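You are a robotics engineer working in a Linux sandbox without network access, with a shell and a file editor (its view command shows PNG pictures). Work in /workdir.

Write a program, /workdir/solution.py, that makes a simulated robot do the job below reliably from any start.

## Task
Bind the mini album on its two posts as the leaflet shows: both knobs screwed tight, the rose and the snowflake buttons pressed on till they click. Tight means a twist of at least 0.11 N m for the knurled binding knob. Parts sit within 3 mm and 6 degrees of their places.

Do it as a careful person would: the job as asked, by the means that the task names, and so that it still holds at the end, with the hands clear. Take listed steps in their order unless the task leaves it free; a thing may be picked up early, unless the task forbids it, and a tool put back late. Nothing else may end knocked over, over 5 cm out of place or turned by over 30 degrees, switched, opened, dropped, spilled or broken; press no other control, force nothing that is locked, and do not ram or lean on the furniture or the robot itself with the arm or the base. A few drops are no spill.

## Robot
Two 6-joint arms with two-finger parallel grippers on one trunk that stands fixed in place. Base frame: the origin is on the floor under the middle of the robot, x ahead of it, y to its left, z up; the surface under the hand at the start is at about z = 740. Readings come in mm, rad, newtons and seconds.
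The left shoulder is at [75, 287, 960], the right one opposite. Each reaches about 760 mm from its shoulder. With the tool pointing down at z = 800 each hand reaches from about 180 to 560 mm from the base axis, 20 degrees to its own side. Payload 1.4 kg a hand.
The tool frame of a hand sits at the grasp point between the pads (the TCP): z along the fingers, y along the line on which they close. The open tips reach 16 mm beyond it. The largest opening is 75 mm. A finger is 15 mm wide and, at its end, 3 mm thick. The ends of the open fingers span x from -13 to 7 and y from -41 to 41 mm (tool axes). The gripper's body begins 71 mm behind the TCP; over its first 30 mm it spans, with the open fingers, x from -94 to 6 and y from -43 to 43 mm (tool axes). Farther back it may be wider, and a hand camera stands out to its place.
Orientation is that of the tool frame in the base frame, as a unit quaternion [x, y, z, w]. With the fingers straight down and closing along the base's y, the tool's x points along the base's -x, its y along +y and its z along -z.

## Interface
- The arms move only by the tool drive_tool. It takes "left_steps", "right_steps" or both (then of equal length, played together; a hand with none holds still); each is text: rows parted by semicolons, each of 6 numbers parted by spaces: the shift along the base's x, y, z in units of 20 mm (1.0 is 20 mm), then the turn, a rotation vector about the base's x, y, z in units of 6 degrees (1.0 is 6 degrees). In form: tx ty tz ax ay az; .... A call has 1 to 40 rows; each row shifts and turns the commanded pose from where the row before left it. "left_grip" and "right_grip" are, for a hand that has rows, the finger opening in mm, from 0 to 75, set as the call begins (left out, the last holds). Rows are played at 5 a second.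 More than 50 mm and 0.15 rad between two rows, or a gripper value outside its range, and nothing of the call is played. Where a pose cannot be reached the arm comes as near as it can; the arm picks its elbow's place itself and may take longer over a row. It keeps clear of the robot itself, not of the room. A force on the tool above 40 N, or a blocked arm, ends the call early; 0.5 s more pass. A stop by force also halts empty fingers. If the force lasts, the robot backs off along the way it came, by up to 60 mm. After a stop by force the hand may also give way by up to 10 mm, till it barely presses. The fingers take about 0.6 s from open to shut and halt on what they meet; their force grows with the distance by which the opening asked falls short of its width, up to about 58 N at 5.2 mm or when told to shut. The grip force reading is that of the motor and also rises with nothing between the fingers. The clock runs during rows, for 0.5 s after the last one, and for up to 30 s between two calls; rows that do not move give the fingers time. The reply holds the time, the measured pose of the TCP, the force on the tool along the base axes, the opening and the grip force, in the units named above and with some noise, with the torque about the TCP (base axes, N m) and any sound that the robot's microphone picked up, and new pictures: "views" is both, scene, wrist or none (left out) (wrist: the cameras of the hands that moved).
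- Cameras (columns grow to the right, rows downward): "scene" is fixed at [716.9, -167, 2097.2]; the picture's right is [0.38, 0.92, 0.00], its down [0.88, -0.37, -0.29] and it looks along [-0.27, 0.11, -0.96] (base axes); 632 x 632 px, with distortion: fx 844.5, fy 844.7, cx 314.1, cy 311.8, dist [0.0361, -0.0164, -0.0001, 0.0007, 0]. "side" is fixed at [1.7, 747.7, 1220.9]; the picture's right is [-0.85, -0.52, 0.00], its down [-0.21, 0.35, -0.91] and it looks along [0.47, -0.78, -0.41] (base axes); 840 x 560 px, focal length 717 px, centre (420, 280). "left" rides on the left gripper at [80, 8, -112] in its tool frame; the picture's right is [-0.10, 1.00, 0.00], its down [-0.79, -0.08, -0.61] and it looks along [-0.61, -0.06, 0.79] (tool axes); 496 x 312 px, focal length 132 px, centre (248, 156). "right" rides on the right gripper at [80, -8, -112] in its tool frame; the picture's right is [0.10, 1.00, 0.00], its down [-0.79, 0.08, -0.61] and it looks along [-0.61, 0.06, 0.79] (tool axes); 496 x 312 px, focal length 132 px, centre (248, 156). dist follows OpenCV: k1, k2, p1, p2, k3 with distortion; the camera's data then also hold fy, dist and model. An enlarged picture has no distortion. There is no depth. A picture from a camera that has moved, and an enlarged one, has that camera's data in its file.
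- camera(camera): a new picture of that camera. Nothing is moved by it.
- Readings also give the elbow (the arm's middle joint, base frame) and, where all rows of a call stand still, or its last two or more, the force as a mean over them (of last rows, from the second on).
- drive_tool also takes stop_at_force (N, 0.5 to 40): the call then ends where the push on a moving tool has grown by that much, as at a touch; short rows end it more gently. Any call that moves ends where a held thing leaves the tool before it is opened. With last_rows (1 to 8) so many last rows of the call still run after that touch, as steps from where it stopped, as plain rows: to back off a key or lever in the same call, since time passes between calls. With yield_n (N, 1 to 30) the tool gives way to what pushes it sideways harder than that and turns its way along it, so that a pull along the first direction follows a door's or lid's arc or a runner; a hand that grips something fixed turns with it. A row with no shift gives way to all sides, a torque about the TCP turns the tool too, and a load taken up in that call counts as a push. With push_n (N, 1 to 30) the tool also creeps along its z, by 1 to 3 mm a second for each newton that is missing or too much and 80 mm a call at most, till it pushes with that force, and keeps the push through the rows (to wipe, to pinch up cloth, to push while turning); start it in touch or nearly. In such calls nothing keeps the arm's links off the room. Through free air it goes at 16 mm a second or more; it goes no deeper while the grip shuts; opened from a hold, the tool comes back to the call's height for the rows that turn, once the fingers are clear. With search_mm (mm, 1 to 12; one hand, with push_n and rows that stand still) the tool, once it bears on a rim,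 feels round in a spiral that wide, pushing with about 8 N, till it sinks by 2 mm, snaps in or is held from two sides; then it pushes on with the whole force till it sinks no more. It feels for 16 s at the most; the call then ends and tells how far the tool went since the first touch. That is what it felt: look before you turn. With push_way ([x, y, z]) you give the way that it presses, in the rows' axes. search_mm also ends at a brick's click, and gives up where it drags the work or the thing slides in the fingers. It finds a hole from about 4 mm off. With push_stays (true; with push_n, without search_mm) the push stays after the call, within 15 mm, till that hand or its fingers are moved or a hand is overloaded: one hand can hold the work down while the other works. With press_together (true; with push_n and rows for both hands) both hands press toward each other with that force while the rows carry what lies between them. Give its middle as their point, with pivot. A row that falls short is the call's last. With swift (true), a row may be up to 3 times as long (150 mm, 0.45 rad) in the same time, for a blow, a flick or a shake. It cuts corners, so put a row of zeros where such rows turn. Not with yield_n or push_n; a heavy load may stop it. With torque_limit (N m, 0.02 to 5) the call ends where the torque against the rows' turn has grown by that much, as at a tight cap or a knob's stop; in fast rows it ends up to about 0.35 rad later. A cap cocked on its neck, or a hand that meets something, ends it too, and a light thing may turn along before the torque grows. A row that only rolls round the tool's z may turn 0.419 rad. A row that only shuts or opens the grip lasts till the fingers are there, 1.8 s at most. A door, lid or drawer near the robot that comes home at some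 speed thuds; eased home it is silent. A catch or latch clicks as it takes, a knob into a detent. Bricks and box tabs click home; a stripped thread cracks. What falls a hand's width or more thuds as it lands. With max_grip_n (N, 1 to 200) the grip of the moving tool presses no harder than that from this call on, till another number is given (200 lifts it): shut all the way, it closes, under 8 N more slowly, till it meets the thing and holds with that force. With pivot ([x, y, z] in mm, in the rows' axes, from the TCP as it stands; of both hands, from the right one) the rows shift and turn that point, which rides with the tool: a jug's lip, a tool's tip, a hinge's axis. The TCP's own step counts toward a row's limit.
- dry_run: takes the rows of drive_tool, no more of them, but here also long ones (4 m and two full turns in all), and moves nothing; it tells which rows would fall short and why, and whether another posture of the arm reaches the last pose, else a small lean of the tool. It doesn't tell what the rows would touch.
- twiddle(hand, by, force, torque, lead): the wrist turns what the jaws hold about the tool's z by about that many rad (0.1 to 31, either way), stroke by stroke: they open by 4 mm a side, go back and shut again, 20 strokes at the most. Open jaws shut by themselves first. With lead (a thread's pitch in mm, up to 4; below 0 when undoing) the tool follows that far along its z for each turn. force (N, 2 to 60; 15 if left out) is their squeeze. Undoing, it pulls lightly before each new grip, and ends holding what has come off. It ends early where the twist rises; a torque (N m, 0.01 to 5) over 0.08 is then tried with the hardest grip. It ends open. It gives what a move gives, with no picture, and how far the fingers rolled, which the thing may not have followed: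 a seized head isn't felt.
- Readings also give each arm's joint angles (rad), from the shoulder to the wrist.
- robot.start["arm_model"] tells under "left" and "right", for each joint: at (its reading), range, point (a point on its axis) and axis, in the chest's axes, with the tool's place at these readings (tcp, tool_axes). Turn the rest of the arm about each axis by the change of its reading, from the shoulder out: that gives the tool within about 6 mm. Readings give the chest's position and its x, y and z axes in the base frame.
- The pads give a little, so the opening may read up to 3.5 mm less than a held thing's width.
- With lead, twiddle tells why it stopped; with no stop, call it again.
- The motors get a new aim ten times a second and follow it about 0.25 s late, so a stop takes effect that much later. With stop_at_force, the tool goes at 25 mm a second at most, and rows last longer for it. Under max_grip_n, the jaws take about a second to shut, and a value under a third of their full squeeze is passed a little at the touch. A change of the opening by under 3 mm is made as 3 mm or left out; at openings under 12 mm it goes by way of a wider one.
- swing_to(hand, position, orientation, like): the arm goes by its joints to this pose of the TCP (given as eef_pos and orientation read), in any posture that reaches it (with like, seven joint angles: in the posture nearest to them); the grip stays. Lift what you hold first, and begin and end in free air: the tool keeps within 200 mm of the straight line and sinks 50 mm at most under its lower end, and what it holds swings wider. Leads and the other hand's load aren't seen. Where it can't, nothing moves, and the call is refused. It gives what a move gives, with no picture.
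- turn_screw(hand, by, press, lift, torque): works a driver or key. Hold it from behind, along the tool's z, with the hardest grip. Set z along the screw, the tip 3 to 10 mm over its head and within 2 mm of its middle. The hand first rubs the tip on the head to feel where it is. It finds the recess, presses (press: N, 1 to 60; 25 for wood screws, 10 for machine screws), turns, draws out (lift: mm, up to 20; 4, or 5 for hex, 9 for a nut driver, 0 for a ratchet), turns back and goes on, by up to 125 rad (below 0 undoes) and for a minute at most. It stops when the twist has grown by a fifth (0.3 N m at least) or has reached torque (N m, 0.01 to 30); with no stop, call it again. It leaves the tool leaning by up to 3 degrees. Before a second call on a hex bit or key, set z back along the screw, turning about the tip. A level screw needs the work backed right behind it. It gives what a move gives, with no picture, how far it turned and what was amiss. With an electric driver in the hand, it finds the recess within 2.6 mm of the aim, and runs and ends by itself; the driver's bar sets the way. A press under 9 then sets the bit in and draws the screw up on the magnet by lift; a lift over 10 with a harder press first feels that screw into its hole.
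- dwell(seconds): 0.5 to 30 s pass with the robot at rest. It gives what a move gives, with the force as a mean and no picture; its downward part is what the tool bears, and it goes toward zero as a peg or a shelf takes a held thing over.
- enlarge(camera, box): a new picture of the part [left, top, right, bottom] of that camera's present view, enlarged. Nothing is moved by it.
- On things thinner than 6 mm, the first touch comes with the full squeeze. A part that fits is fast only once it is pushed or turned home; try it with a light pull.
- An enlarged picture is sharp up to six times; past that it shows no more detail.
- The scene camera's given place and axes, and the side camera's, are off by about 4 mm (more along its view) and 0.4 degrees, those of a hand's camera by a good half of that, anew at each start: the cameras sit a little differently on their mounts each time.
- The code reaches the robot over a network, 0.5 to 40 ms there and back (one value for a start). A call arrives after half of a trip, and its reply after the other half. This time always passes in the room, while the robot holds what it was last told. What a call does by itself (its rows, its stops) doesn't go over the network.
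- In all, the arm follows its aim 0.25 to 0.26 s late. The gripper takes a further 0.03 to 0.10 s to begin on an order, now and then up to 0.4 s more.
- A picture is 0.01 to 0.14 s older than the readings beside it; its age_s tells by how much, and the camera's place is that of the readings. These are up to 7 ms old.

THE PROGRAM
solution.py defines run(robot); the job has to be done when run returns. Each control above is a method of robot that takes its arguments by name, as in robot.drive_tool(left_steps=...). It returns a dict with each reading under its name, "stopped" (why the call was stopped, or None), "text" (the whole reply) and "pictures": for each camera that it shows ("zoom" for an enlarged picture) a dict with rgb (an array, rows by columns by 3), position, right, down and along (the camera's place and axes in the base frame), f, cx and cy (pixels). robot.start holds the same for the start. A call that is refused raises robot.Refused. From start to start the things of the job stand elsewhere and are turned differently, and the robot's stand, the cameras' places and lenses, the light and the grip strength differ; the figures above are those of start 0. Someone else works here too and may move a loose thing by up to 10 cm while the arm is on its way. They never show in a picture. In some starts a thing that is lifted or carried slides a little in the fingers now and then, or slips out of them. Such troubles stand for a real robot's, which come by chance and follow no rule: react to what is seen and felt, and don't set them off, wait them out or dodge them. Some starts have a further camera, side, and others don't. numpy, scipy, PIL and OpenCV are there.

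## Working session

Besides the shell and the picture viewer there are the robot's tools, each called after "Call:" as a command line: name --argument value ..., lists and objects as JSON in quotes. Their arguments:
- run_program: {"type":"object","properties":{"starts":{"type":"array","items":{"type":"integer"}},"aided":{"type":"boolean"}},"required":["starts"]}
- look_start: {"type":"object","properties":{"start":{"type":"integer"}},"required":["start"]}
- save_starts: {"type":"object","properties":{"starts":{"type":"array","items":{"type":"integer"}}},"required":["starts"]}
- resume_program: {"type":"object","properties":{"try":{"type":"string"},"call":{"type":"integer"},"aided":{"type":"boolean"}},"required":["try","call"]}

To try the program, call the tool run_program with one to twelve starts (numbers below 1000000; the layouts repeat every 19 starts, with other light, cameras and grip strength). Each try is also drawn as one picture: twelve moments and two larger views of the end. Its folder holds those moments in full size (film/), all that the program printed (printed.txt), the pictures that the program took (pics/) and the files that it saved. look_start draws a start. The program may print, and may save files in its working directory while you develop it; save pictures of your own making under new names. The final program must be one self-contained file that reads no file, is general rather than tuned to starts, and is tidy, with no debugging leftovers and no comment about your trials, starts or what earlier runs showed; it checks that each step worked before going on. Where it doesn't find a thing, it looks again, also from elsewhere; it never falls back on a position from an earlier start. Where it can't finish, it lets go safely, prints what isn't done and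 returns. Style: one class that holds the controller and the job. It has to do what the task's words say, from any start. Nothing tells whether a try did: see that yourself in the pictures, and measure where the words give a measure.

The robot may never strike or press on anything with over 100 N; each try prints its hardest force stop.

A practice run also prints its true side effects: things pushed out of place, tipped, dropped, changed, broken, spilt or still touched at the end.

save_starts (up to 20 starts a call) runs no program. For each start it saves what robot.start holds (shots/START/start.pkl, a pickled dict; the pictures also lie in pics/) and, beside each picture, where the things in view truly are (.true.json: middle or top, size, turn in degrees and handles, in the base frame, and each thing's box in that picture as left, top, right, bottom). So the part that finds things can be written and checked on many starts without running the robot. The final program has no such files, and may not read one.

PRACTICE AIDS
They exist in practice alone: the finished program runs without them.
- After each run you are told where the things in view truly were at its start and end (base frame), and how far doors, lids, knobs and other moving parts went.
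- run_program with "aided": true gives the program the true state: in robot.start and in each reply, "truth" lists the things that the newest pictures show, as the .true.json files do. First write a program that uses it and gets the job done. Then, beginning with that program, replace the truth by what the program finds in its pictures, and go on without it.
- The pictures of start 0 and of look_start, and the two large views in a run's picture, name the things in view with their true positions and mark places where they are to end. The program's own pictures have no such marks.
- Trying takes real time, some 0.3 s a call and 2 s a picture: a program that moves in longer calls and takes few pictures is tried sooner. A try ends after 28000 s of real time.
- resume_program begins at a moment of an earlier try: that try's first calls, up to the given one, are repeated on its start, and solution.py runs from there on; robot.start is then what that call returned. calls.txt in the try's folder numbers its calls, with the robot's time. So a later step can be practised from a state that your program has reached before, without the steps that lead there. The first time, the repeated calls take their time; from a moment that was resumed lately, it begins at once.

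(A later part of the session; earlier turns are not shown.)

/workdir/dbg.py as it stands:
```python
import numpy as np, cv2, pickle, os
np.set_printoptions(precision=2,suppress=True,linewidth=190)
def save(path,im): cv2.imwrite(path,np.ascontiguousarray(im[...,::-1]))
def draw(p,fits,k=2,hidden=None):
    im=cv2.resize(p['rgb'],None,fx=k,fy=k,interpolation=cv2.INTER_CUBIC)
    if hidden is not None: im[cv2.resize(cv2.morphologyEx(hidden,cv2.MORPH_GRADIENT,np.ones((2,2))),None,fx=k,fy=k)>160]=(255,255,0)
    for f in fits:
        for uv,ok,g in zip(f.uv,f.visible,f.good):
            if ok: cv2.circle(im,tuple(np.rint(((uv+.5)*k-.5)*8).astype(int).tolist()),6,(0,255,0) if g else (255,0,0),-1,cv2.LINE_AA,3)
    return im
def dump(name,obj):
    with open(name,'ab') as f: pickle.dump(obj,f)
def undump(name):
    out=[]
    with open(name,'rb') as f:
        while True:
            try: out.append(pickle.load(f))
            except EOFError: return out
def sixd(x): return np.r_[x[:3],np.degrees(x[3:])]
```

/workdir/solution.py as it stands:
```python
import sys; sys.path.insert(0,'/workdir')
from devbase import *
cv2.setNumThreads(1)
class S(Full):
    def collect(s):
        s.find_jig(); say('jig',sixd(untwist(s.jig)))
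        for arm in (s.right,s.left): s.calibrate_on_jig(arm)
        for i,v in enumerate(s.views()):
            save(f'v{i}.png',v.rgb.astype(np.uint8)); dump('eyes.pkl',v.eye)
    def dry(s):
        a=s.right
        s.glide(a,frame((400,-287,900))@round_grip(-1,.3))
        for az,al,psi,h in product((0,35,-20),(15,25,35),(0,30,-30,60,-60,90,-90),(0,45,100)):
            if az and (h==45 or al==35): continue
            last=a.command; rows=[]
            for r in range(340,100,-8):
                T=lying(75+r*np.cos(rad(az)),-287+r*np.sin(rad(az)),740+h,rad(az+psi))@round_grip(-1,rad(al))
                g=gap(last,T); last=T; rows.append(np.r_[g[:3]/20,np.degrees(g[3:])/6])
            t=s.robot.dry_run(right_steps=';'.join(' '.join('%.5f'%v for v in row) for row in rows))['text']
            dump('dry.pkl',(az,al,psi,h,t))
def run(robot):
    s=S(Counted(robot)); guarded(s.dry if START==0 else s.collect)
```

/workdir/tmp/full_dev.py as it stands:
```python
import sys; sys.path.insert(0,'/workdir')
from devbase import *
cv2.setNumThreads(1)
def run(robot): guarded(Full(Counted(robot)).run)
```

```bash
cd /workdir; sed -n 830,1230p final.py
```

```text
        """A picture taken while a joint still slips misleads, so a look that fails is repeated at rest."""
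        if look(*what):
            return True
        self.note(self.robot.dwell(seconds=.5))
        return look(*what)

    def spot(self, look, arm, part, *how):
        """Looks at a part. If it isn't there, that place is trusted less in the next survey."""
        if not self.twice(look, arm, part, *how):
            self.missed.append(part)
            raise Lost

    def camera(self, arm):
        return self.tool(arm) @ arm.mount

    def finger_solids(self, arm):
        width = float(self.read(arm, 'width'))
        return [put(inv(arm.mount), (piece + (0, width / 2, 0)) * (1, side, 1)) for piece in FINGER for side in (1, -1)]

    def age_calibration(self, arm):
        """The local rest of the calibration holds only near the place where it was seen."""
        here = self.linkage(arm, arm.q)[0]
        way = gap(here, here if arm.looked_from is None else arm.looked_from)
        keep = np.r_[np.ones(30), [np.exp(-(3 + size(way[:3]) + 200 * size(way[3:])) / 80)] * 6]
        arm.hidden *= keep
        arm.doubt = arm.doubt * np.outer(keep, keep) + np.diag((1 - keep ** 2) * DOUBT ** 2)
        arm.looked_from = here

    def sight_jacobian(self, arm, seen):
        """World pose of a thing seen at `seen`, and how the hidden errors move it in its own axes."""
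        T, _, H = self.true_tool(arm, arm.q, arm.play)
        world = T @ arm.mount @ seen
        carry = np.eye(6)
        carry[:3, 3:] = -skew(world[:3, 3] - T[:3, 3])
        return world, np.kron(np.eye(2), world[:3, :3].T) @ carry @ H

    def calibrate(self, arm, fit, known, free=()):
        """Corrects the hidden errors by a thing seen whose pose is known, but for the `free` components."""
        noise = np.linalg.inv(fit.info + 1e-6 * np.eye(6)) + np.diag([.1] * 3 + [.0008] * 3) ** 2
        used = [i for i in range(6) if i not in free]
        before = arm.hidden.copy()
        for _ in range(3):
            world, H = self.sight_jacobian(arm, fit.T)
            target = lying(*world[:2, 3], known[2, 3], heading(world)) if free else known
            H = H[used]
            gain = arm.doubt @ H.T @ np.linalg.inv(H @ arm.doubt @ H.T + noise[np.ix_(used, used)])
            arm.hidden = before + gain @ (untwist(inv(world) @ target)[used] + H @ (arm.hidden - before))
        arm.doubt = arm.doubt - gain @ H @ arm.doubt


    def centre_fingers(self, arm):
        """Finds the open fingertips in the hand camera, which tells how the camera truly sits."""
        T, width = inv(arm.mount), float(self.read(arm, 'width'))
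        pic = self.zoom(arm, put(T, block(-10, 5, -width / 2 - 8, width / 2 + 8, -15, 18)), 3)
        fit = best_fit(pic, finger_model(width), T, [(x, y, 0) for x in (-3, 0, 3) for y in (-3, 0, 3)],
                       prior=np.diag([1e-3] * 3 + [1e6] * 3), reaches=(12, 8, 5, 3, 2))
        if fit.share > .75:
            arm.mount = inv(fit.T)
        return fit.share > .75

    def obstacles(self, arm):
        """What hides things from the hand camera: the fingers, what they hold, and the stack on the jig."""
        solids = self.finger_solids(arm)
        if arm.held is not None:
            solids += [put(inv(arm.mount) @ arm.held, solid) for solid in arm.part.solids]
        return solids

    def look_at_jig(self, arm, lost=False):
        """Corrects the arm's calibration by a look at the jig."""
        self.age_calibration(arm)
        model, T = jig_model(self.stack), inv(self.camera(arm)) @ self.jig
        pic = self.zoom(arm, put(T, block(-50, 50, -80, 80, 0, 0)), 25 if lost else 6)
        stack = [put(T, block(-29, 29, -55, 55, 2.5, self.stack + 4))] * (self.stack > 3)
        hidden = shade(pic, self.obstacles(arm) + stack)
        leans = ((0, 0), (.09, 0), (-.09, 0), (0, .09), (0, -.09)) if lost else ((0, 0),)
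        guesses = [inv(arm.mount) @ turn(x, y) @ arm.mount @ T @ frame((0, 0, z))
                   for x, y in leans for z in ((0, -8, 8) if lost else (0, -4, 4))]
        span, yaws = (40, np.arange(-3, 4) * .05) if lost else (10, (-.02, 0, .02))
        found = [search_edges(pic, model, guess, 2, span, yaws, 2 if lost else 1, hidden) for guess in guesses]
        starts = [T] + [pose for _, pose in sorted(found, key=lambda item: -item[0])[:3]]
        fit = max((fit_edges(pic, model, start, hidden=hidden, reaches=(8, 5, 3, 2, 2)) for start in starts),
                  key=lambda fit: fit.score)
        seen = fit.score > 30 and fit.share > (.6 if fit.score > 45 else .7)
        if seen:
            self.calibrate(arm, fit, self.jig)
        return seen

    def lean_for(self, arm, place, alpha, heights=(0,), bend=.7):
        """The least lean, forward or else sideways too, with which the hand gets to these heights over a place."""
        options = []
        for more, beta in product((0, .15, .3), np.radians(np.arange(0, 50, 2))):
            G = grip_pose(arm.side, alpha + more, beta)
            options.append((self.elbow(arm, *[raised(place, h) @ G for h in heights]), G))
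            if options[-1][0] > bend:
                break
        return max(options, key=lambda option: option[0])[1]

    def calibrate_on_jig(self, arm):
        centred, seen = False, 0
        for x, y, z, alpha, yaw in CALIBRATION_VIEWS * 2:
            place = self.jig @ lying(x, y * arm.side, z, np.radians(yaw) * arm.side)
            with suppress(Blocked):
                self.glide(arm, place @ self.lean_for(arm, place, np.radians(alpha)), grip=75)
            centred = centred or self.centre_fingers(arm)
            seen += self.twice(self.look_at_jig, arm, seen < 3)
            if seen == len(CALIBRATION_VIEWS):
                break
        self.rest(arm)
        if seen < 3:
            raise Stuck(f'the {arm.name} hand camera does not find the jig')

    def look_at_sheet(self, arm, part, span):
        """Finds a sheet within `span` of where it is thought to be: on a rack, on the table or aslant."""
        self.age_calibration(arm)
        model, T = sheet_model(part.kind), inv(self.camera(arm)) @ part.pose
        pic = self.zoom(arm, put(T, np.vstack(part.solids)), 3 + span * .7)
        hidden, fits = shade(pic, self.finger_solids(arm)), []
        for z, x, y in SLANTS if span > 10 else SLANTS[:1]:
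            start = search_edges(pic, model, T @ frame((0, 0, z)) @ turn(x, y), 2.5, span, np.arange(-4, 5) * .03,
                                 hidden=hidden)[1]
            fits.append(best_fit(pic, model, start, [(0, y, 0) for y in (-2.5, 0, 2.5)], hidden=hidden,
                                 prior=np.diag([.01] * 3 + [1000] * 2 + [10])))
            if fits[-1].share > .85:
                break
        fit = max(fits, key=lambda fit: fit.score)
        if fit.share < .6:
            return False
        seen = self.camera(arm) @ fit.T
        level = TABLE if seen[2, 3] < (TABLE + RAILS) / 2 else RAILS
        if abs(seen[2, 3] - level) < 5 and tilt(seen) < .04 and (part.floor < RAILS or level == TABLE):
            self.calibrate(arm, fit, frame((0, 0, level)), (0, 1, 5))
            seen = self.camera(arm) @ fit.T
            part.pose, part.floor = lying(*seen[:2, 3], level, heading(seen)), min(part.floor, level)
        else:
            part.pose, part.floor = seen, seen[2, 3]
        return True

    def look_at_held(self, arm, afresh=False):
        """Finds how the held sheet sits in the fingers. Its distance is told well only against the bare table."""
        model, T = sheet_model(arm.part.kind), inv(arm.mount) @ arm.held
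        pic = self.zoom(arm, put(T, np.vstack(arm.part.solids)), 6)
        hidden, prior = shade(pic, self.finger_solids(arm)), np.diag([.01] * 3 + [100, 100, 100])
        sight = inv(T)[:3, 3] / size(T[:3, 3])
        prior[:3, :3] += np.outer(sight, sight) * (.5 if afresh else 100)
        if arm.part.kind == 'spacer':
            prior[4, 4] = 1e6
        starts = [T @ frame((0, y, z)) for y, z in ((0, 0), (-2, 2), (2, -2), (-2, -2), (2, 2), (0, 5), (0, -5))]
        starts += [T @ turn(x, y) for x, y in ((.08, 0), (-.08, 0), (0, -.15), (0, -.3)) if prior[4, 4] < 1e3 or not y]
        fits = [fit_edges(pic, model, start, prior, hidden=hidden, mean=T) for start in starts]
        fit = max(fits, key=lambda fit: fit.score + 2 * (fit is fits[0]))
        if fit.share > (.6 if fit.score > 55 else .7):
            arm.held = arm.mount @ fit.T

    def hover(self, arm, part, height, grip):
        """Travels to where the hand camera sees a part well."""
        place = lying(*part.pose[:3, 3], heading(part.pose))
        view = raised(place, height) @ self.lean_for(arm, place, .3, [height])
        self.travel(arm, view, grip=grip)

    def travel(self, arm, target, **options):
        """Goes over the posts' height and keeps in front of the leaflet, which stands behind the jig."""
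        first, last = [raised(T, max(0, CLEAR - put(T, FINGER_CORNER)[2])) for T in (self.tool(arm), target)]
        corners, lane = [first, last], self.jig[0, 3] + 60
        if abs(first[1, 3] - last[1, 3]) > 60:
            corners[1:1] = [frame((min(0, lane - T[0, 3]), 0, 0)) @ T for T in (first, last) if T[0, 3] > lane]
        return self.glide(arm, *corners, target, **options)

    def rest(self, arm):
        target = frame((300, 290 * arm.side, 900)) @ grip_pose(arm.side, .26)
        if size((target - self.tool(arm))[:3, 3]) > 40:
            self.travel(arm, target, speed=300)

    def make_way(self, arm, place):
        """Takes the other hand out of this one's way to a place."""
        other = self.right if arm is self.left else self.left
        if arm.side * place[1, 3] < -110:
            self.stand_aside(other, ASIDE[0])
        elif other.side * self.tool(other)[1, 3] < 450:
            self.rest(other)

    def settle(self, arm, target, tolerance=1.5, **options):
        """Goes to a pose nearby, and corrects until the tool is over it."""
        aim = target
        for _ in range(4):
            self.glide(arm, aim, speed=60, **options)
            miss = gap(self.tool(arm), target)
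            if size(miss[:2]) < tolerance:
                break
            aim = frame(miss[:3] / 2) @ aim

    def holds(self, arm, width, tolerance=8):
        return abs(self.read(arm, 'width') + 1.1 - width) < tolerance

    def check_hold(self, arm, width):
        if not self.holds(arm, width):
            raise Lost

    def camera_clear(self, arm, tool):
        """Whether the hand camera stays above the album and whatever stands beside the work."""
        camera = (tool @ arm.mount)[:3, 3]
        over_jig = (np.abs(put(inv(self.jig), camera)[:2]) < (65, 90)).all()
        return camera[2] > (830 if over_jig else 820 if abs(camera[1]) > 300 else 795)

    def setbacks(self, arm, alpha):
        """A cost for trying again what hasn't worked at this step."""
        return self.tried.count(arm.name) + 2 * self.tried.count((arm.name, alpha))

    # ------------------------------------------------------------ pages, spacers and cover

    def plan_sheet_grip(self, arm, part, onto=None):
        """The most upright grip that reaches the sheet, and the posts or another place, with the elbow well bent."""
        best, options = None, []
        for alpha, beta in product((20, 25, 30, 35), (0, 3, 6, 8, 12, 16, 20, 24)):
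            grip = sheet_grip(part, arm.side, np.radians(alpha), np.radians(beta), 0 if onto else self.stack)
            if grip:
                grip.alpha = alpha
                grip.cost = ((alpha - 20) / 8) ** 2 + beta / 4 + 2 * grip.by_pad + self.setbacks(arm, alpha)
                options.append(grip)
        over = onto.pose if onto else self.jig @ frame(POSTS.mean(0) + (-HOLES[part.kind], 0, 8))
        for grip in sorted(options, key=lambda grip: grip.cost):
            taking = part.pose @ grip.pose
            if best and grip.cost > best.cost or not self.camera_clear(arm, taking):
                continue
            bends = self.elbow(arm, taking, raised(taking, 20)), self.elbow(arm, over @ grip.pose)
            grip.cost += 50 * max(0, .8 - bends[0]) ** 2 + 50 * max(0, (.8 if onto else 1.15) - bends[1]) ** 2
            if min(bends) > .45 and (not best or grip.cost < best.cost):
                best = grip
        return best

    def plan_fetch(self, part):
        """The arm and the grip for a sheet, and the place to move it to first if no grip reaches the posts."""
        arms = sorted((self.left, self.right), key=lambda arm: -arm.side * (part.pose - self.jig)[1, 3])
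        plans = []
        for arm in arms:
            grip = self.plan_sheet_grip(arm, part)
            plans += [(arm, grip, None)] * bool(grip)
            if grip and grip.cost < 7:
                break
        if plans:
            return min(plans, key=lambda plan: plan[1].cost)
        for place in self.vacant_places(part):
            if any(self.plan_sheet_grip(arm, place) for arm in arms):
                for arm in arms:
                    grip = self.plan_sheet_grip(arm, part, place)
                    if grip:
                        return arm, grip, place
        raise Stuck(f'the {part.kind} sheet is out of reach')

    def vacant_places(self, part):
        """The empty places on the racks that suit a sheet, with those nearest to the jig first."""
        places = [new_part(part.kind, place.pose, place.floor) for place in self.racks
                  if (place.kind == 'spacer') == (part.kind == 'spacer')
                  and all(size((place.pose - other.pose)[:2, 3]) > 35 for other in self.loose if other is not part)]
        return sorted(places, key=lambda place: size((place.pose - self.jig)[:2, 3]))

    def take_sheet(self, arm, part, grip):
        """Picks a sheet up; False if it lies otherwise than the grip was planned for, or the grip went wrong."""
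        planned = part.pose
        self.hover(arm, part, 55, grip.width + 14)
        self.spot(self.look_at_sheet, arm, part, 24)
        if abs((part.pose - planned)[2, 3]) > 2 or abs(tilt(part.pose) - tilt(planned)) > .04:
            return False
        self.glide(arm, part.pose @ grip.approach @ grip.pose)
        self.spot(self.look_at_sheet, arm, part, 6)
        self.settle(arm, part.pose @ grip.approach @ grip.pose, 2)
        target, trim = part.pose @ grip.pose, np.array([0, 0, -grip.press])
        for _ in range(4):
            self.glide(arm, frame(trim) @ target, speed=60, free=False)
            miss = (self.tool(arm) - target)[:3, 3]
            if miss[2] < 1.5 + grip.press / 2 and abs(miss[0]) < 3:
                break
            trim = np.clip(trim - .8 * miss * (.6, 0, miss[2] > 0), -9, 9)
        if miss[2] < 2.5 + grip.press / 2:
            self.hold_still(arm, 3, grip=0, max_grip_n=32)
        if not self.holds(arm, grip.width, 2):
            self.let_go(arm, 35)
            return False
        held = inv(self.tool(arm)) @ part.pose
        arm.part, arm.held = part, frame((0, inv(grip.pose)[1, 3] - held[1, 3], 0)) @ held
        self.glide(arm, raised(self.tool(arm), 30), speed=100)
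        self.check_hold(arm, grip.width)
        self.look_at_held(arm, afresh=True)
        return True

    def set_down(self, arm, place):
        """Puts what the hand holds down at a place."""
        part = arm.part
        self.travel(arm, raised(place.pose, 20) @ inv(arm.held))
        self.glide(arm, raised(place.pose, -1) @ inv(arm.held), speed=60, free=False)
        self.let_go(arm, 35)
        part.pose, part.floor = place.pose, place.floor

    def thread_sheet(self, arm, grip):
        """Puts the held sheet's holes over the posts and takes it down as far as it goes."""
        holes, depth = frame((HOLES[arm.part.kind], 0, 0)), POSTS[0, 2] - grip.release
        tips = self.jig @ frame(POSTS.mean(0))

        def over(height, x=0):
            return frame((x, 0, height)) @ tips @ inv(arm.held @ holes)

        def height():
            return (self.tool(arm) @ arm.held @ holes - tips)[2, 3]

        self.travel(arm, over(16))
        for shift in TRIALS:
            self.check_hold(arm, grip.width)
            self.look_at_held(arm)
            self.glide(arm, over(7), speed=60)
            if not self.twice(self.look_at_jig, arm):
                self.look_at_jig(arm, lost=True)
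            goal = frame((*shift, 0)) @ tips
            if self.aim(arm, arm.held @ holes, goal, spread=36) > 4:
                break
            z = self.dip(arm, arm.held @ holes, goal, 6)
            if z < -2 and self.holds(arm, grip.width):
                for level, x in ((-11, -2), (-17, 1), (-depth, 0)):
                    self.glide(arm, over(max(level, -depth), x), speed=40, free=False)
                    if height() > level + 5.5 or level <= -depth:
                        break
                if height() < (-4 if depth < 12 else -5.5):
                    return True
            self.glide(arm, over(14), speed=60, free=False)
        self.glide(arm, over(30), speed=60, free=False)
        return False

    def let_go(self, arm, rise):
        """Takes the load off the arm, opens the fingers and lifts the hand."""
        here = self.tool(arm)
        self.unload(arm)
        self.hold_still(arm, 2, grip=self.read(arm, 'width') + 11)
        arm.held = arm.part = None
        self.glide(arm, raised(here, rise), speed=100, free=False)

    def press_down(self, arm, thickness):
        """Pushes the top sheet down the posts with the shut fingertips, as it may hang where the thread ends."""
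        middle, tip = self.jig @ frame((23, 0, 0)), frame(FINGER_CORNER)
        lean = self.lean_for(arm, middle, .4, (self.stack, 55), 1.1)[:3, :3]
        passed = (self.stack + LEDGE) / 2 + thickness - 1

        def over(height, shift=(0, 0)):
            return middle @ frame((*shift, height), lean) @ inv(tip)

        def height():
            return (self.tool(arm) @ tip - middle)[2, 3]

        self.glide(arm, over(54), speed=100, grip=0)
        for shift in np.array([(-3, 0), (0, 3), (0, -3), (2, 0)] * 3):
            self.settle(arm, over(50))
            for drag in (shift, -shift / 2):
                self.glide(arm, over(LEDGE + thickness - 8, drag), speed=40, free=False)
                if height() < LEDGE + thickness - 4.5:
                    self.glide(arm, over(self.stack + thickness - 3), speed=60, free=False)
                if height() < passed:
                    self.glide(arm, over(60), speed=100, free=False)
                    return True
        self.glide(arm, over(60), speed=100, free=False)
        return thickness + self.stack > LEDGE - 2

    def bind_sheet(self, kind):
        """One attempt at putting the next sheet of this kind onto the posts."""
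        part = max(self.located(kind), key=lambda part: part.pose[0, 3])
        arm, grip, place = self.plan_fetch(part)
        self.tried += [arm.name, (arm.name, grip.alpha)]
        self.make_way(arm, part.pose)
        if not self.take_sheet(arm, part, grip):
            return False
        if place or not self.thread_sheet(arm, grip):
            self.check_hold(arm, grip.width)
            self.set_down(arm, place or part)
            return False
        self.let_go(arm, max(10, self.jig[2, 3] + 62 - self.tool(arm)[2, 3]))
        thickness = 4 if kind == 'spacer' else 2.3
        if not self.press_down(arm, thickness):
            raise Stuck(f'the {kind} sheet hangs on the posts')
        self.stack += thickness
        self.loose = [other for other in self.loose if other is not part]
        return True

    # ------------------------------------------------------------ knobs, buttons and rose

    def surroundings(self, skip):
        """Boxes around the jig, the album, the racks and the round parts."""
        boxes = [(self.jig, block(-50, 50, -80, 80, -12, 3)), (self.jig, block(-29, 31, -57, 57, 0, self.stack))]
        boxes += [(self.jig, block(x - 3, x + 3, y - 3, y + 3, 0, z)) for x, y, z in POSTS]
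        for place in self.racks:
            x, y = (23, 42) if place.kind == 'spacer' else (43, 38)
            boxes.append((place.pose, block(-x, x, -y, y, -12, 0)))
        return boxes + [(part.pose, part.solids[0]) for part in self.loose + self.fitted if part is not skip]

    def crowding(self, arm, tool, width, boxes):
        """A cost for coming near these boxes with the hand or its camera, and for what blocks the camera's view."""
        pieces = [(1 - share) * piece[:4] + share * piece[4:] for piece in FINGER for share in (0, .5, 1)]
        finger = np.vstack(pieces) + (0, width / 2, 0)
        camera, aim = (tool @ arm.mount)[:3, 3], put(tool, (0, 0, 10))
        points = np.vstack([put(tool, np.vstack([finger, finger * (1, -1, 1)])), camera, np.linspace(camera, aim, 20)])
        gaps = np.min([distance(points, *box) for box in boxes], 0)
        hand, lens, sight = gaps[:-21].min(), gaps[-21] - 20, gaps[-20:]
        leaflet = distance(put(inv(self.jig), points[:-20]), *LEAFLET)
        return (max(0, 7 - hand) ** 2 / 2 + max(0, 15 - lens) ** 2 / 6 + 3 * (sight < np.linspace(10, 1, 20)).sum()
                + np.clip(15 - leaflet, 0, 30).mean() + max(0, abs(camera[1]) - max(390, abs(aim[1]))) / 5)
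```

```bash
cd /workdir; sed -n 1230,1612p final.py
```

```text
    def facing(self, arm, place, psi):
        """The place, turned so that its x leads away from the shoulder but for the angle psi."""
        x, y, _ = place[:3, 3] - arm.points[0]
        return lying(*place[:3, 3], np.arctan2(y, x) + psi)

    def best_facing(self, arm, part, place, alpha, bend, opening):
        """The cost and the angle of the best side from which to take or put a round part."""
        boxes, best = self.surroundings(part), (np.inf, 0)
        for psi in np.radians(sorted(range(-90, 91, 15), key=abs)):
            if psi ** 2 < best[0]:
                tool = self.facing(arm, place, psi) @ round_grip(arm.side, alpha)
                cost = psi ** 2 + self.crowding(arm, tool, 2 * ROUND[part.kind][0] + opening, boxes)
                elbow = self.elbow(arm, tool, raised(tool, 30)) if cost < best[0] else 0
                if elbow > .45:
                    best = min(best, (cost + 50 * max(0, bend - elbow) ** 2, psi))
        return best

    def plan_carry(self, part, start, end, bend):
        """The arm, its lean and its angles for carrying a round part upright between two places."""
        best = SimpleNamespace(cost=np.inf)
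        for alpha, arm in product(np.radians([20, 25, 15, 30, 35, 40, 45, 50]), (self.right, self.left)):
            cost = ((alpha - .35) / .17) ** 2 + self.setbacks(arm, alpha)
            if cost < best.cost:
                taking = self.best_facing(arm, part, start, alpha, .8, 16)
                if cost + taking[0] < best.cost:
                    putting = self.best_facing(arm, part, end, alpha, bend, 8)
                    plan = SimpleNamespace(cost=cost + taking[0] + putting[0], arm=arm, alpha=alpha, psi=taking[1],
                                           end=self.facing(arm, end, putting[1]))
                    best = min(best, plan, key=lambda plan: plan.cost)
        return best

    def free_spot(self, part):
        """The roomiest place on the table in front of the jig."""
        spots = np.array([put(self.jig, (x, y, -12)) for x in range(-150, -89, 15) for y in range(-150, 91, 15)])
        room = np.min([distance(spots, *box) for box in self.surroundings(part)], 0)
        return frame(spots[np.argmax(np.minimum(room, 45) - np.abs(spots[:, 1]) / 20)])

    def look_at_round(self, arm, part, span, doubt):
        """Finds a round part within `span` of where it is thought to stand, at a height known to `doubt`."""
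        radius, height, sign, _ = PATCHES[part.kind]
        T = inv(self.camera(arm)) @ part.pose
        pic = self.zoom(arm, put(T, block(-span - 14, span + 14, -span - 14, span + 14, 0, 14)), 2)
        album = put(inv(self.camera(arm)) @ self.jig, block(-29, 31, -57, 57, 0, self.stack + 12))
        hidden = shade(pic, self.finger_solids(arm) + [album] * bool(part.pose[2, 3] < RAILS + 10))
        uv = rectify(pic, T @ frame((0, 0, height)), span, .5)
        score = sample(patchiness(sign * warmth(pic['rgb']), radius * pic['f'] / T[2, 3]) * (hidden == 0), uv)
        start = T @ frame((*np.array(np.unravel_index(score.argmax(), score.shape)) / 2 - span, 0))
        fit = best_fit(pic, round_model(part.kind), start, product((-4, -2, 0, 2, 4), (0, -3, 3), [0]), hidden=hidden,
                       prior=np.diag([1e-3, 1e-3, doubt ** -2] + [1e7] * 3), slack=2)
        seen = fit.share > .6 or part.kind == 'rose' and fit.share > .2 and score.max() > .4
        if seen:
            part.pose = lying(*(self.camera(arm) @ fit.T)[:2, 3], part.pose[2, 3], heading(part.pose))
        return seen

    def look_at_carried(self, arm):
        """Finds where the held round part sits between the fingers, at the height at which it was gripped."""
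        T = inv(arm.mount) @ arm.held
        pic = self.zoom(arm, put(T, arm.part.solids[0]), 4)
        hidden = shade(pic, self.finger_solids(arm))
        fit = best_fit(pic, round_model(arm.part.kind), T, [(x, 0, 0) for x in (0, -1.5, 1.5, -3, 3)], hidden=hidden,
                       mean=T, prior=np.diag([1e-3, .1, 30, 1e5, 1e5, 1e7]), reaches=(5, 3, 2, 2), slack=2)
        if fit.share > .5:
            arm.held = arm.mount @ fit.T

    def look_at_cover(self, arm):
        """Where the front cover is seen, as it has some play on the posts."""
        to_camera = inv(self.camera(arm))
        T = to_camera @ self.jig @ COVER
        pic = self.zoom(arm, put(T, block(-25, 25, -55, 55, 0, 10)), 4)
        hidden = shade(pic, self.obstacles(arm) + [put(to_camera @ part.pose, part.solids[0]) for part in self.fitted])
        fit = best_fit(pic, top_model(), T, [(0, 0, 0), (1.5, 0, 0), (-1.5, 0, 0), (0, 1.5, 0), (0, -1.5, 0)],
                       hidden=hidden, prior=np.diag([.01, .01, 3, 1e5, 1e5, 100]), reaches=(5, 3, 2, 2))
        return self.camera(arm) @ (fit.T if fit.share > .6 else T)

    def touch_table(self, arm, target):
        """Lowers the fingertips onto the table; gives how far above the target they are thought to be there."""
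        for depth in (5, 10, 15):
            self.glide(arm, raised(target, -depth), speed=50, free=False)
            if (self.tool(arm) - target)[2, 3] > 3 - depth:
                break
        return (self.tool(arm) - target)[2, 3]

    def take_round(self, plan, part):
        """Picks a round part up with the fingertips level with its foot."""
        arm, grip, width = plan.arm, round_grip(plan.arm.side, plan.alpha), 2 * ROUND[part.kind][0]
        part.pose = self.facing(arm, part.pose, plan.psi)
        self.travel(arm, raised(part.pose, 45) @ grip, grip=width + 16)
        self.spot(self.look_at_round, arm, part, 22, 1.5)
        self.settle(arm, raised(part.pose, 20) @ grip, 3)
        self.spot(self.look_at_round, arm, part, 8, 1.5)
        drift = np.zeros(3)
        for _ in range(4):
            self.settle(arm, frame((0, 0, 7) - drift) @ part.pose @ grip, 2)
            above = self.touch_table(arm, frame(-drift) @ part.pose @ grip)
            drift += (self.tool(arm) - part.pose @ grip)[:3, 3] * (.6, .6, 0)
            touched = new_part(part.kind, raised(part.pose, above))
            if above > 6 or not self.twice(self.look_at_round, arm, touched, 8, .3):
                break
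            part.pose = raised(touched.pose, -above)
            held = inv(self.tool(arm)) @ touched.pose
            miss = (grip @ held)[:3, 3]
            if abs(miss[0]) < 2.2 and abs(miss[1]) < 4:
                self.hold_still(arm, 3, grip=0, max_grip_n=30)
                if not self.holds(arm, width, 2.5):
                    break
                arm.part, arm.held = part, frame((0, -held[1, 3], 0)) @ held @ frame((0, 0, -.4))
                self.glide(arm, raised(self.tool(arm), 25), speed=100)
                self.check_hold(arm, width)
                self.look_at_carried(arm)
                return True
        self.let_go(arm, 35)
        return False

    def put_on(self, plan, seat):
        """Sets the held part onto its post or stud, and gives the pose of that tip; None if it won't go on."""
        arm, width = plan.arm, 2 * ROUND[plan.arm.part.kind][0]
        tip = lying(*put(self.jig @ COVER, seat), heading(plan.end))
        self.travel(arm, raised(tip, 28) @ inv(arm.held))
        self.check_hold(arm, width)
        if not self.twice(self.look_at_jig, arm):
            self.look_at_jig(arm, lost=True)
        self.settle(arm, raised(tip, 20) @ inv(arm.held), 4)
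        for shift in ROUND_TRIALS:
            self.glide(arm, raised(tip, 7) @ inv(arm.held), speed=60)
            self.check_hold(arm, width)
            self.look_at_carried(arm)
            tip = lying(*put(self.look_at_cover(arm), seat), heading(plan.end))
            goal = tip @ frame(np.multiply((*shift, 0), .7))
            if self.aim(arm, arm.held, goal, tolerance=.45) > 4:
                break
            z = self.dip(arm, arm.held, goal, 7)
            if z < -2 and self.holds(arm, width):
                return tip
            # The part has come down on the tip: that tells its height, and with it its place along the line of sight.
            arm.held = arm.held @ frame((0, 0, .9 * (np.clip(z, -.9, .1) - min(z, 4))))
        self.glide(arm, raised(self.tool(arm), 25), speed=60, free=False)
        return None

    def sweep(self, arm, axis, hand, end, step, press=0.0, **options):
        """Turns the hand about an upright axis to the angle `end`, pressing down on the way."""
        start = heading(inv(axis) @ self.tool(arm) @ inv(hand))
        count = int(abs(end - start) / step) + 3
        poses = [raised(axis, -press * (t < 1)) @ turn(z=start + (end - start) * t * (.6 + .4 * t * (3 - 2 * t))) @ hand
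                 for t in np.arange(1, count + 1) / count]
        stopped = self.follow(arm, poses, wait=True, free=not press, **options)
        return stopped, heading(inv(axis) @ self.tool(arm) @ inv(hand)) - start

    def stroke_ends(self, arm, axis, hand):
        """How far the hand can turn about the axis, clockwise and back."""
        ends = []
        for sign in (-1, 1):
            angles = sign * np.radians([60, 50, 40, 30, 20])
            ends.append(next((a for a in angles if self.elbow(arm, axis @ turn(z=a) @ hand) > .85), angles[-1]))
        return ends

    def regain_knob(self, arm, axis, hand, turns):
        """After a stroke that has missed the knob, makes sure that it is on its post and comes down around it again."""
        self.hold_still(arm, 2, grip=36)
        self.glide(arm, raised(self.tool(arm), 20), speed=60, free=False)
        self.start_afresh(arm)
        self.settle(arm, raised(axis, 22) @ hand, 2)
        knob = new_part('knob', raised(axis, 1.2 - PITCH * min(turns, 6)))
        if not self.twice(self.look_at_round, arm, knob, 6, 1.5):
            self.glide(arm, raised(self.tool(arm), 20))
            raise Lost
        self.glide(arm, axis @ hand, speed=60, free=False)

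    def screw_tight(self, plan, tip):
        """Turns the knob down stroke by stroke until the torque stops it, and tries that once more with less."""
        arm, hand, axis = plan.arm, round_grip(plan.arm.side, plan.alpha), raised(tip, -4.5)
        end, start = self.stroke_ends(arm, axis, hand)
        turns, stops, misses = -self.sweep(arm, axis, hand, end, .125, 4)[1] / (2 * np.pi), 0, 0
        self.unload(arm)
        arm.part = arm.held = None
        while turns < 12 and stops < 2 and misses < 4:
            lower = raised(axis, -.25 * min(turns, 6))
            self.sweep(arm, lower, hand, start, .25, grip=32, swift=True)
            force = dict(max_grip_n=200, torque_limit=TIGHT[bool(stops or misses)]) if turns > 5.2 else dict(max_grip_n=20)
            stopped, angle = self.sweep(arm, lower, hand, end, .125, 3, grip=0, **force)
            if self.holds(arm, 2 * ROUND['knob'][0], 3):
                stops = stops + 1 if 'torque' in str(stopped) else 0
                turns -= angle / (2 * np.pi)
            else:
                misses += 1
                self.regain_knob(arm, axis, hand, turns)
        self.let_go(arm, 40)
        if not stops:
            raise Stuck('a knob does not get tight')
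        return True

    def press_home(self, plan, tip, snaps):
        """Presses the held part straight down, harder and harder, until a snap beyond so many is heard."""
        arm = plan.arm
        for _ in range(3):
            arm.way = np.zeros(6)
            slack, (T, J, _) = arm.q + self.lead(arm, arm.q, arm.way), self.true_tool(arm, arm.q, arm.play)
            give = (J[:3] - skew(T[:3, :3] @ arm.held[:3, 3]) @ J[3:])[2] / STIFFNESS
            for force in (7, 12, 17, 22):
                stopped = self.send(arm, [slack - give * (force - less) for less in (3, 1.5, 0, 0, 0)])
                if stopped or self.snaps > snaps and force > 7:
                    break
            self.send(arm, [slack - give * force / 2, slack, slack])
            if self.snaps > snaps:
                self.let_go(arm, 40)
                return True
            if (self.tool(arm) @ arm.held - tip)[2, 3] > -2 or not self.holds(arm, 2 * ROUND[arm.part.kind][0]):
                break
            pose = self.tool(arm) @ arm.held
            self.hold_still(arm, 2, grip=self.read(arm, 'width') + 8)
            self.glide(arm, raised(self.tool(arm), 3), speed=40, free=False)
            self.hold_still(arm, 3, grip=0, max_grip_n=45)
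            arm.held = inv(self.tool(arm)) @ pose
        self.glide(arm, raised(self.tool(arm), 20), speed=60)
        return False

    def fit_round(self, kind, seat):
        """One attempt at fitting a knob, the rose or a button to its seat."""
        end = self.jig @ COVER @ frame(seat) @ frame((0, 0, 4))
        plan, part = min(((self.plan_carry(part, part.pose, end, 1.15), part) for part in self.located(kind)),
                         key=lambda choice: choice[0].cost)
        spot = None
        if plan.cost > 15:
            spot = self.free_spot(part)
            relay = self.plan_carry(part, part.pose, spot, .8)
            plan, spot = (relay, spot) if relay.cost + 8 < plan.cost else (plan, None)
        if plan.cost == np.inf:
            raise Stuck(f'the {kind} is out of reach')
        arm = plan.arm
        self.tried += [arm.name, (arm.name, plan.alpha)]
        self.make_way(arm, part.pose)
        if not self.take_round(plan, part):
            return False
        snaps = self.snaps
        tip = self.put_on(plan, seat) if spot is None else None
        if tip is None or not (self.screw_tight(plan, tip) if kind == 'knob' else self.press_home(plan, tip, snaps)):
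            self.check_hold(arm, 2 * ROUND[kind][0])
            self.set_down(arm, part if spot is None else new_part(kind, plan.end))
            return False
        part.pose = self.jig @ COVER @ frame((*seat[:2], 2.4))
        self.loose = [other for other in self.loose if other is not part]
        self.fitted.append(part)
        return True

    # ------------------------------------------------------------ looking over the table

    def stand_aside(self, arm, place):
        """Swings the hand out of the scene camera's view of the table."""
        x, y, z, yaw = place
        here, target = self.tool(arm), lying(x, y * arm.side, z, yaw * arm.side) @ FINGERS_DOWN
        if size((target - here)[:3, 3]) > 40:
            if here[2, 3] < 880:
                self.rest(arm)
            self.glide(arm, raised(self.tool(arm), max(0, 930 - self.tool(arm)[2, 3])), target, speed=300)

    def top_view(self, name, whole, pose, tiles):
        """The table as from straight above at the height of the racks, one cell to the millimetre."""
        x, y = np.meshgrid(np.arange(*AREA[0]), np.arange(*AREA[1]), indexing='ij')
        points = put(inv(pose), np.stack([x, y, 0 * x + RAILS], -1))
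        rgb, seen = np.zeros(x.shape + (3,), np.float32), in_picture(whole, pixels(whole, points), 1)
        for rows, cols in product(*[np.array_split(np.arange(n), parts) for n, parts in zip(x.shape, tiles)]):
            tile = np.ix_(rows, cols)
            uv = pixels(whole, points[tile][seen[tile]])
            if len(uv) > 100:
                box = np.clip([uv.min(0) - 8, uv.max(0) + 8], 0, whole['rgb'].shape[1::-1]).astype(int).ravel().tolist()
                pic = self.robot.enlarge(camera=name, box=box)['pictures']['zoom']
                rgb[tile] = sample(pic['rgb'], pixels(pic, points[tile]))
        return new_view(rgb * seen[..., None], pose[:3, 3])

    def views(self):
        """One top view after another: the scene camera's, with the arms out of its way, and then the hand cameras'."""
        for place in ASIDE:
            for arm in (self.left, self.right):
                with suppress(Blocked):
                    self.stand_aside(arm, place)
            yield self.top_view('scene', self.scene, camera_pose(self.scene), (2, 3))
        for (x, lean), arm in product(OVERVIEWS, (self.right, self.left)):
            with suppress(Blocked):
                self.glide(arm, frame((x, 170 * arm.side, 950)) @ turn(y=-lean) @ FINGERS_DOWN, speed=300, grip=75)
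            self.note(self.robot.dwell(seconds=.5))
            yield self.top_view(arm.name, arm.picture, self.camera(arm), (3, 4))

    def lookalike(self, kind, place, eye):
        """Whether a match is a picture on the leaflet, or a part of the album."""
        if self.jig is None:
            return False
        sight = put(inv(self.jig), np.linspace(place[:3, 3], eye, 100))
        on_album = (np.abs(sight[0, :2]) < (50, 80)).all() if kind in ROUND else kind == 'cover' and size(sight[0]) < 20
        return on_album or distance(sight, *LEAFLET).min() < -3

    def survey(self, kinds, yaws):
        """The places of things of these kinds, from as many views as it takes to be sure of all that are left."""
        found, counts = {kind: [] for kind in kinds}, {kind: max(self.todo.count(kind), 1) for kind in kinds}
        for view in self.views():
            for kind in kinds:
                (least, sure), count = SCORES[kind], counts[kind]
                for score, T in find_round(view, kind, 12) if kind in ROUND else find_flat(view, kind, yaws, 8):
                    if score > least and not self.lookalike(kind, T, view.eye):
                        misses = sum(part.kind == kind and size((part.pose - T)[:2, 3]) < 25 for part in self.missed)
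                        found[kind].append((min((score - least) / (sure - least), 3) / 2 ** misses, T))
                found[kind] = best_apart(found[kind], count)
            kinds = [kind for kind in kinds if sum(trust >= 1 for trust, _ in found[kind]) < counts[kind]]
            if not kinds:
                break
        return [(kind, T) for kind, matches in found.items() for _, T in matches]

    def find_jig(self):
        found = self.survey(['jig'], np.radians(np.arange(-12, 13, 1.5)))
        if not found:
            raise Stuck('the jig is not to be seen')
        self.jig = found[0][1]

    def find_parts(self, kinds, yaws):
        self.loose += [new_part(kind, T) for kind, T in self.survey(kinds, np.radians(yaws))]
        self.note_floors()

    def note_floors(self):
        """A rack has a bar under the near edge of its first sheet; a sheet that has fallen onto the jig lies on that."""
        sheets = [part for part in self.loose if part.kind not in ROUND]
        for part in sheets:
            nearer = [put(inv(part.pose), other.pose[:3, 3]) for other in sheets if other is not part]
            if distance(part.pose[None, :3, 3], self.jig, block(-50, 50, -80, 80, -20, 60))[0] < 15:
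                part.floor = RAILS
            elif part.pose[2, 3] == RAILS and not any(-100 < x < 0 and abs(y) < 30 for x, y, _ in nearer):
                part.floor = TABLE + 4

    def located(self, kind):
        """The loose parts of a kind; they are looked for if none is known."""
        if not any(part.kind == kind for part in self.loose):
            self.find_parts([kind], np.arange(-90, 90, 3))
        parts = [part for part in self.loose if part.kind == kind]
        if not parts:
            raise Stuck(f'no {kind} is to be seen')
        return parts

    # ------------------------------------------------------------ the job

    def persist(self, step, kind, *where):
        """Repeats a step until it has worked, in other ways after setbacks, and looks for its part again if that is lost."""
        self.tried = []
        for _ in range(12):
            try:
                if step(kind, *where):
                    return self.todo.remove(kind)
            except Blocked as blocked:
                self.tried += [blocked.arm.name] * 5
                self.clear_hands()
                if blocked.arm.part:
                    raise
            except Lost:
                self.loose = [part for part in self.loose if part.kind != kind]
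                for arm in (self.left, self.right):
                    if arm.part:
                        self.let_go(arm, 35)
        raise Stuck(f'the {kind} would not go into place')

    def clear_hands(self):
        """Puts back whatever is still held, and takes both hands away from the work."""
        for arm in (self.left, self.right):
            with suppress(Blocked):
                if arm.part:
                    self.set_down(arm, arm.part)
                if self.tool(arm)[2, 3] < 880:
                    self.rest(arm)

    def run(self):
        try:
            self.find_jig()
            for arm in (self.right, self.left):
                self.calibrate_on_jig(arm)
            self.find_parts(sorted(set(self.todo)), np.arange(-30, 31, 3))
            self.racks = [new_part(part.kind, part.pose, part.floor) for part in self.loose if part.kind not in ROUND]
            for kind in SHEETS:
                self.persist(self.bind_sheet, kind)
            for kind, seat in SEATS:
                self.persist(self.fit_round, kind, seat)
        except (Stuck, self.robot.Refused) as trouble:
            print(f'Stopped: {trouble}. Not yet fitted: {", ".join(self.todo)}.')
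        self.clear_hands()


def run(robot):
    AlbumBinder(robot).run()
```

```bash
cd /workdir; cp tmp/full_dev.py solution.py; cat devbase.py
```

```text
from album import *
from dbg import *
import copy
rad=np.radians
JIG={0:(490,-50),1:(540,-100),2:(490,50),3:(440,0),4:(440,0),5:(440,0),6:(440,-100),7:(540,0),8:(440,50),9:(440,50),10:(440,-100),11:(490,-50),12:(440,0),13:(490,50),14:(440,-100),15:(490,50),16:(440,-50),17:(490,50),18:(440,0)}
JIG={k:(v[0]-3.5,v[1]-5) for k,v in JIG.items()}
START=int(os.getcwd().split('start')[-1].split('_')[0]) if 'start' in os.getcwd() else 0
def say(*a):
    with open('log.txt','a') as f: print(*a,file=f)
class Dev(AlbumBinder):
    n=0
    def trace(s,tag,arm,pic=None,fit=None,T=None,hidden=None,**kw):
        if isinstance(pic,dict) and 'rgb' not in pic: return say('  ',tag,*[f'{k}={sixd(v) if k=="miss" else np.round(np.array(v)*1,2)}' for k,v in pic.items()])
        s.n+=1
        if pic is not None: save(f'd{s.n:03d}_{tag}.jpg',draw(pic,[fit] if fit else [],hidden=hidden))
        a=copy.copy(arm); a.picture=None
        dump('log.pkl',dict(n=s.n,tag=tag,arm=copy.deepcopy(a),pic=pic and dict(pic,rgb=cv2.imencode('.jpg',pic['rgb'],[1,95])[1]),fit=fit,T=T,hidden=None if hidden is None else cv2.imencode('.png',hidden)[1],tool=s.tool(arm),width=float(s.read(arm,'width')),stack=s.stack,jig=s.jig,**kw))
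        if fit: say(f'[{s.n}]',tag,arm.name,'%.2f %d'%(fit.share,fit.score),sixd(untwist(inv(T)@fit.T)))
    def show(s,arm,tag,T=None):
        say(tag,'t=%.1f'%s.reading['t'],'err',sixd(gap(T,s.tool(arm))) if T is not None else '','F',s.read(arm,'force'),'w',s.read(arm,'width'),s.read(arm,'grasp_force'),s.reading['stopped'] or '')
    def park(s,a): s.glide(a,frame((230,330*a.side,930))@grip_pose(a.side,rad(15)),grip=75)
    def truth(s,word): return sorted([t for t in s.robot.start['truth'] if word in t['name']],key=lambda t:t['centre'][0])
    def sheet(s,t): return lying(*t['centre'][:2],752,rad(t['yaw']+90))@frame((3.5 if 'page' in t['name'] else 0,0,0))
def guarded(f):
    import traceback
    try: f()
    except Exception: say(traceback.format_exc())
def keep_state(s,name='state.pkl'):
    pickle.dump({k:v for k,v in s.__dict__.items() if k!='robot'},open(name,'wb'))
def resumed(cls,robot,path):
    s=cls.__new__(cls); s.__dict__.update(pickle.load(open(path,'rb'))); s.robot=robot; return s

import time
class Full(Dev):
    t0=time.time()
    def note(s,reply):
        if reply.get('heard') or (reply['stopped'] and 'torque grew' not in reply['stopped']): say('EVENT t=%.0f'%reply['t'],reply.get('heard'),reply['stopped'])
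        if 'out of reach' in reply['text']: say('EVENT t=%.0f'%reply['t'],[l for l in reply['text'].split('\n') if 'out of reach' in l])
        if time.time()-s.t0>4300 or reply["t"]>2500: raise RuntimeError('dev cap')
        return super().note(reply)
    def trace(s,tag,a,pic=None,*r,**kw):
        if tag=='view': s.n+=1; return save(f'd{s.n:03d}_view.jpg',pic.rgb.astype(np.uint8))
        if tag=='seated': return say('seated')
        super().trace(tag,a,pic,*r,**kw)
    def find_parts(s,*a):
        super().find_parts(*a); say('SURVEY jig',sixd(untwist(s.jig)),*['%s%s'%(p.kind,np.r_[p.pose[:2,3],np.degrees(heading(p.pose)),p.floor].round().astype(int)) for p in s.loose])
    def persist(s,step,kind,*w):
        say('=====',kind,'t=%.0f wall=%.0f cpu=%.0f calls=%d'%(s.reading['t'],time.time()-s.t0,time.process_time(),s.robot.count),time.strftime('%H:%M'))
        keep_state(s,'state%02d.pkl'%(16-len(s.todo))); super().persist(step,kind,*w)
    def clear_hands(s):
        super().clear_hands(); say('===== END todo',s.todo,'t=%.0f wall=%.0f cpu=%.0f'%(s.reading['t'],time.time()-s.t0,time.process_time()))
class Counted:
    def __init__(s,r): s.r=r; s.count=0; s.start=r.start; s.Refused=r.Refused
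    def __getattr__(s,k):
        f=getattr(s.r,k)
        def g(**kw): s.count+=1; return f(**kw)
        return g
```

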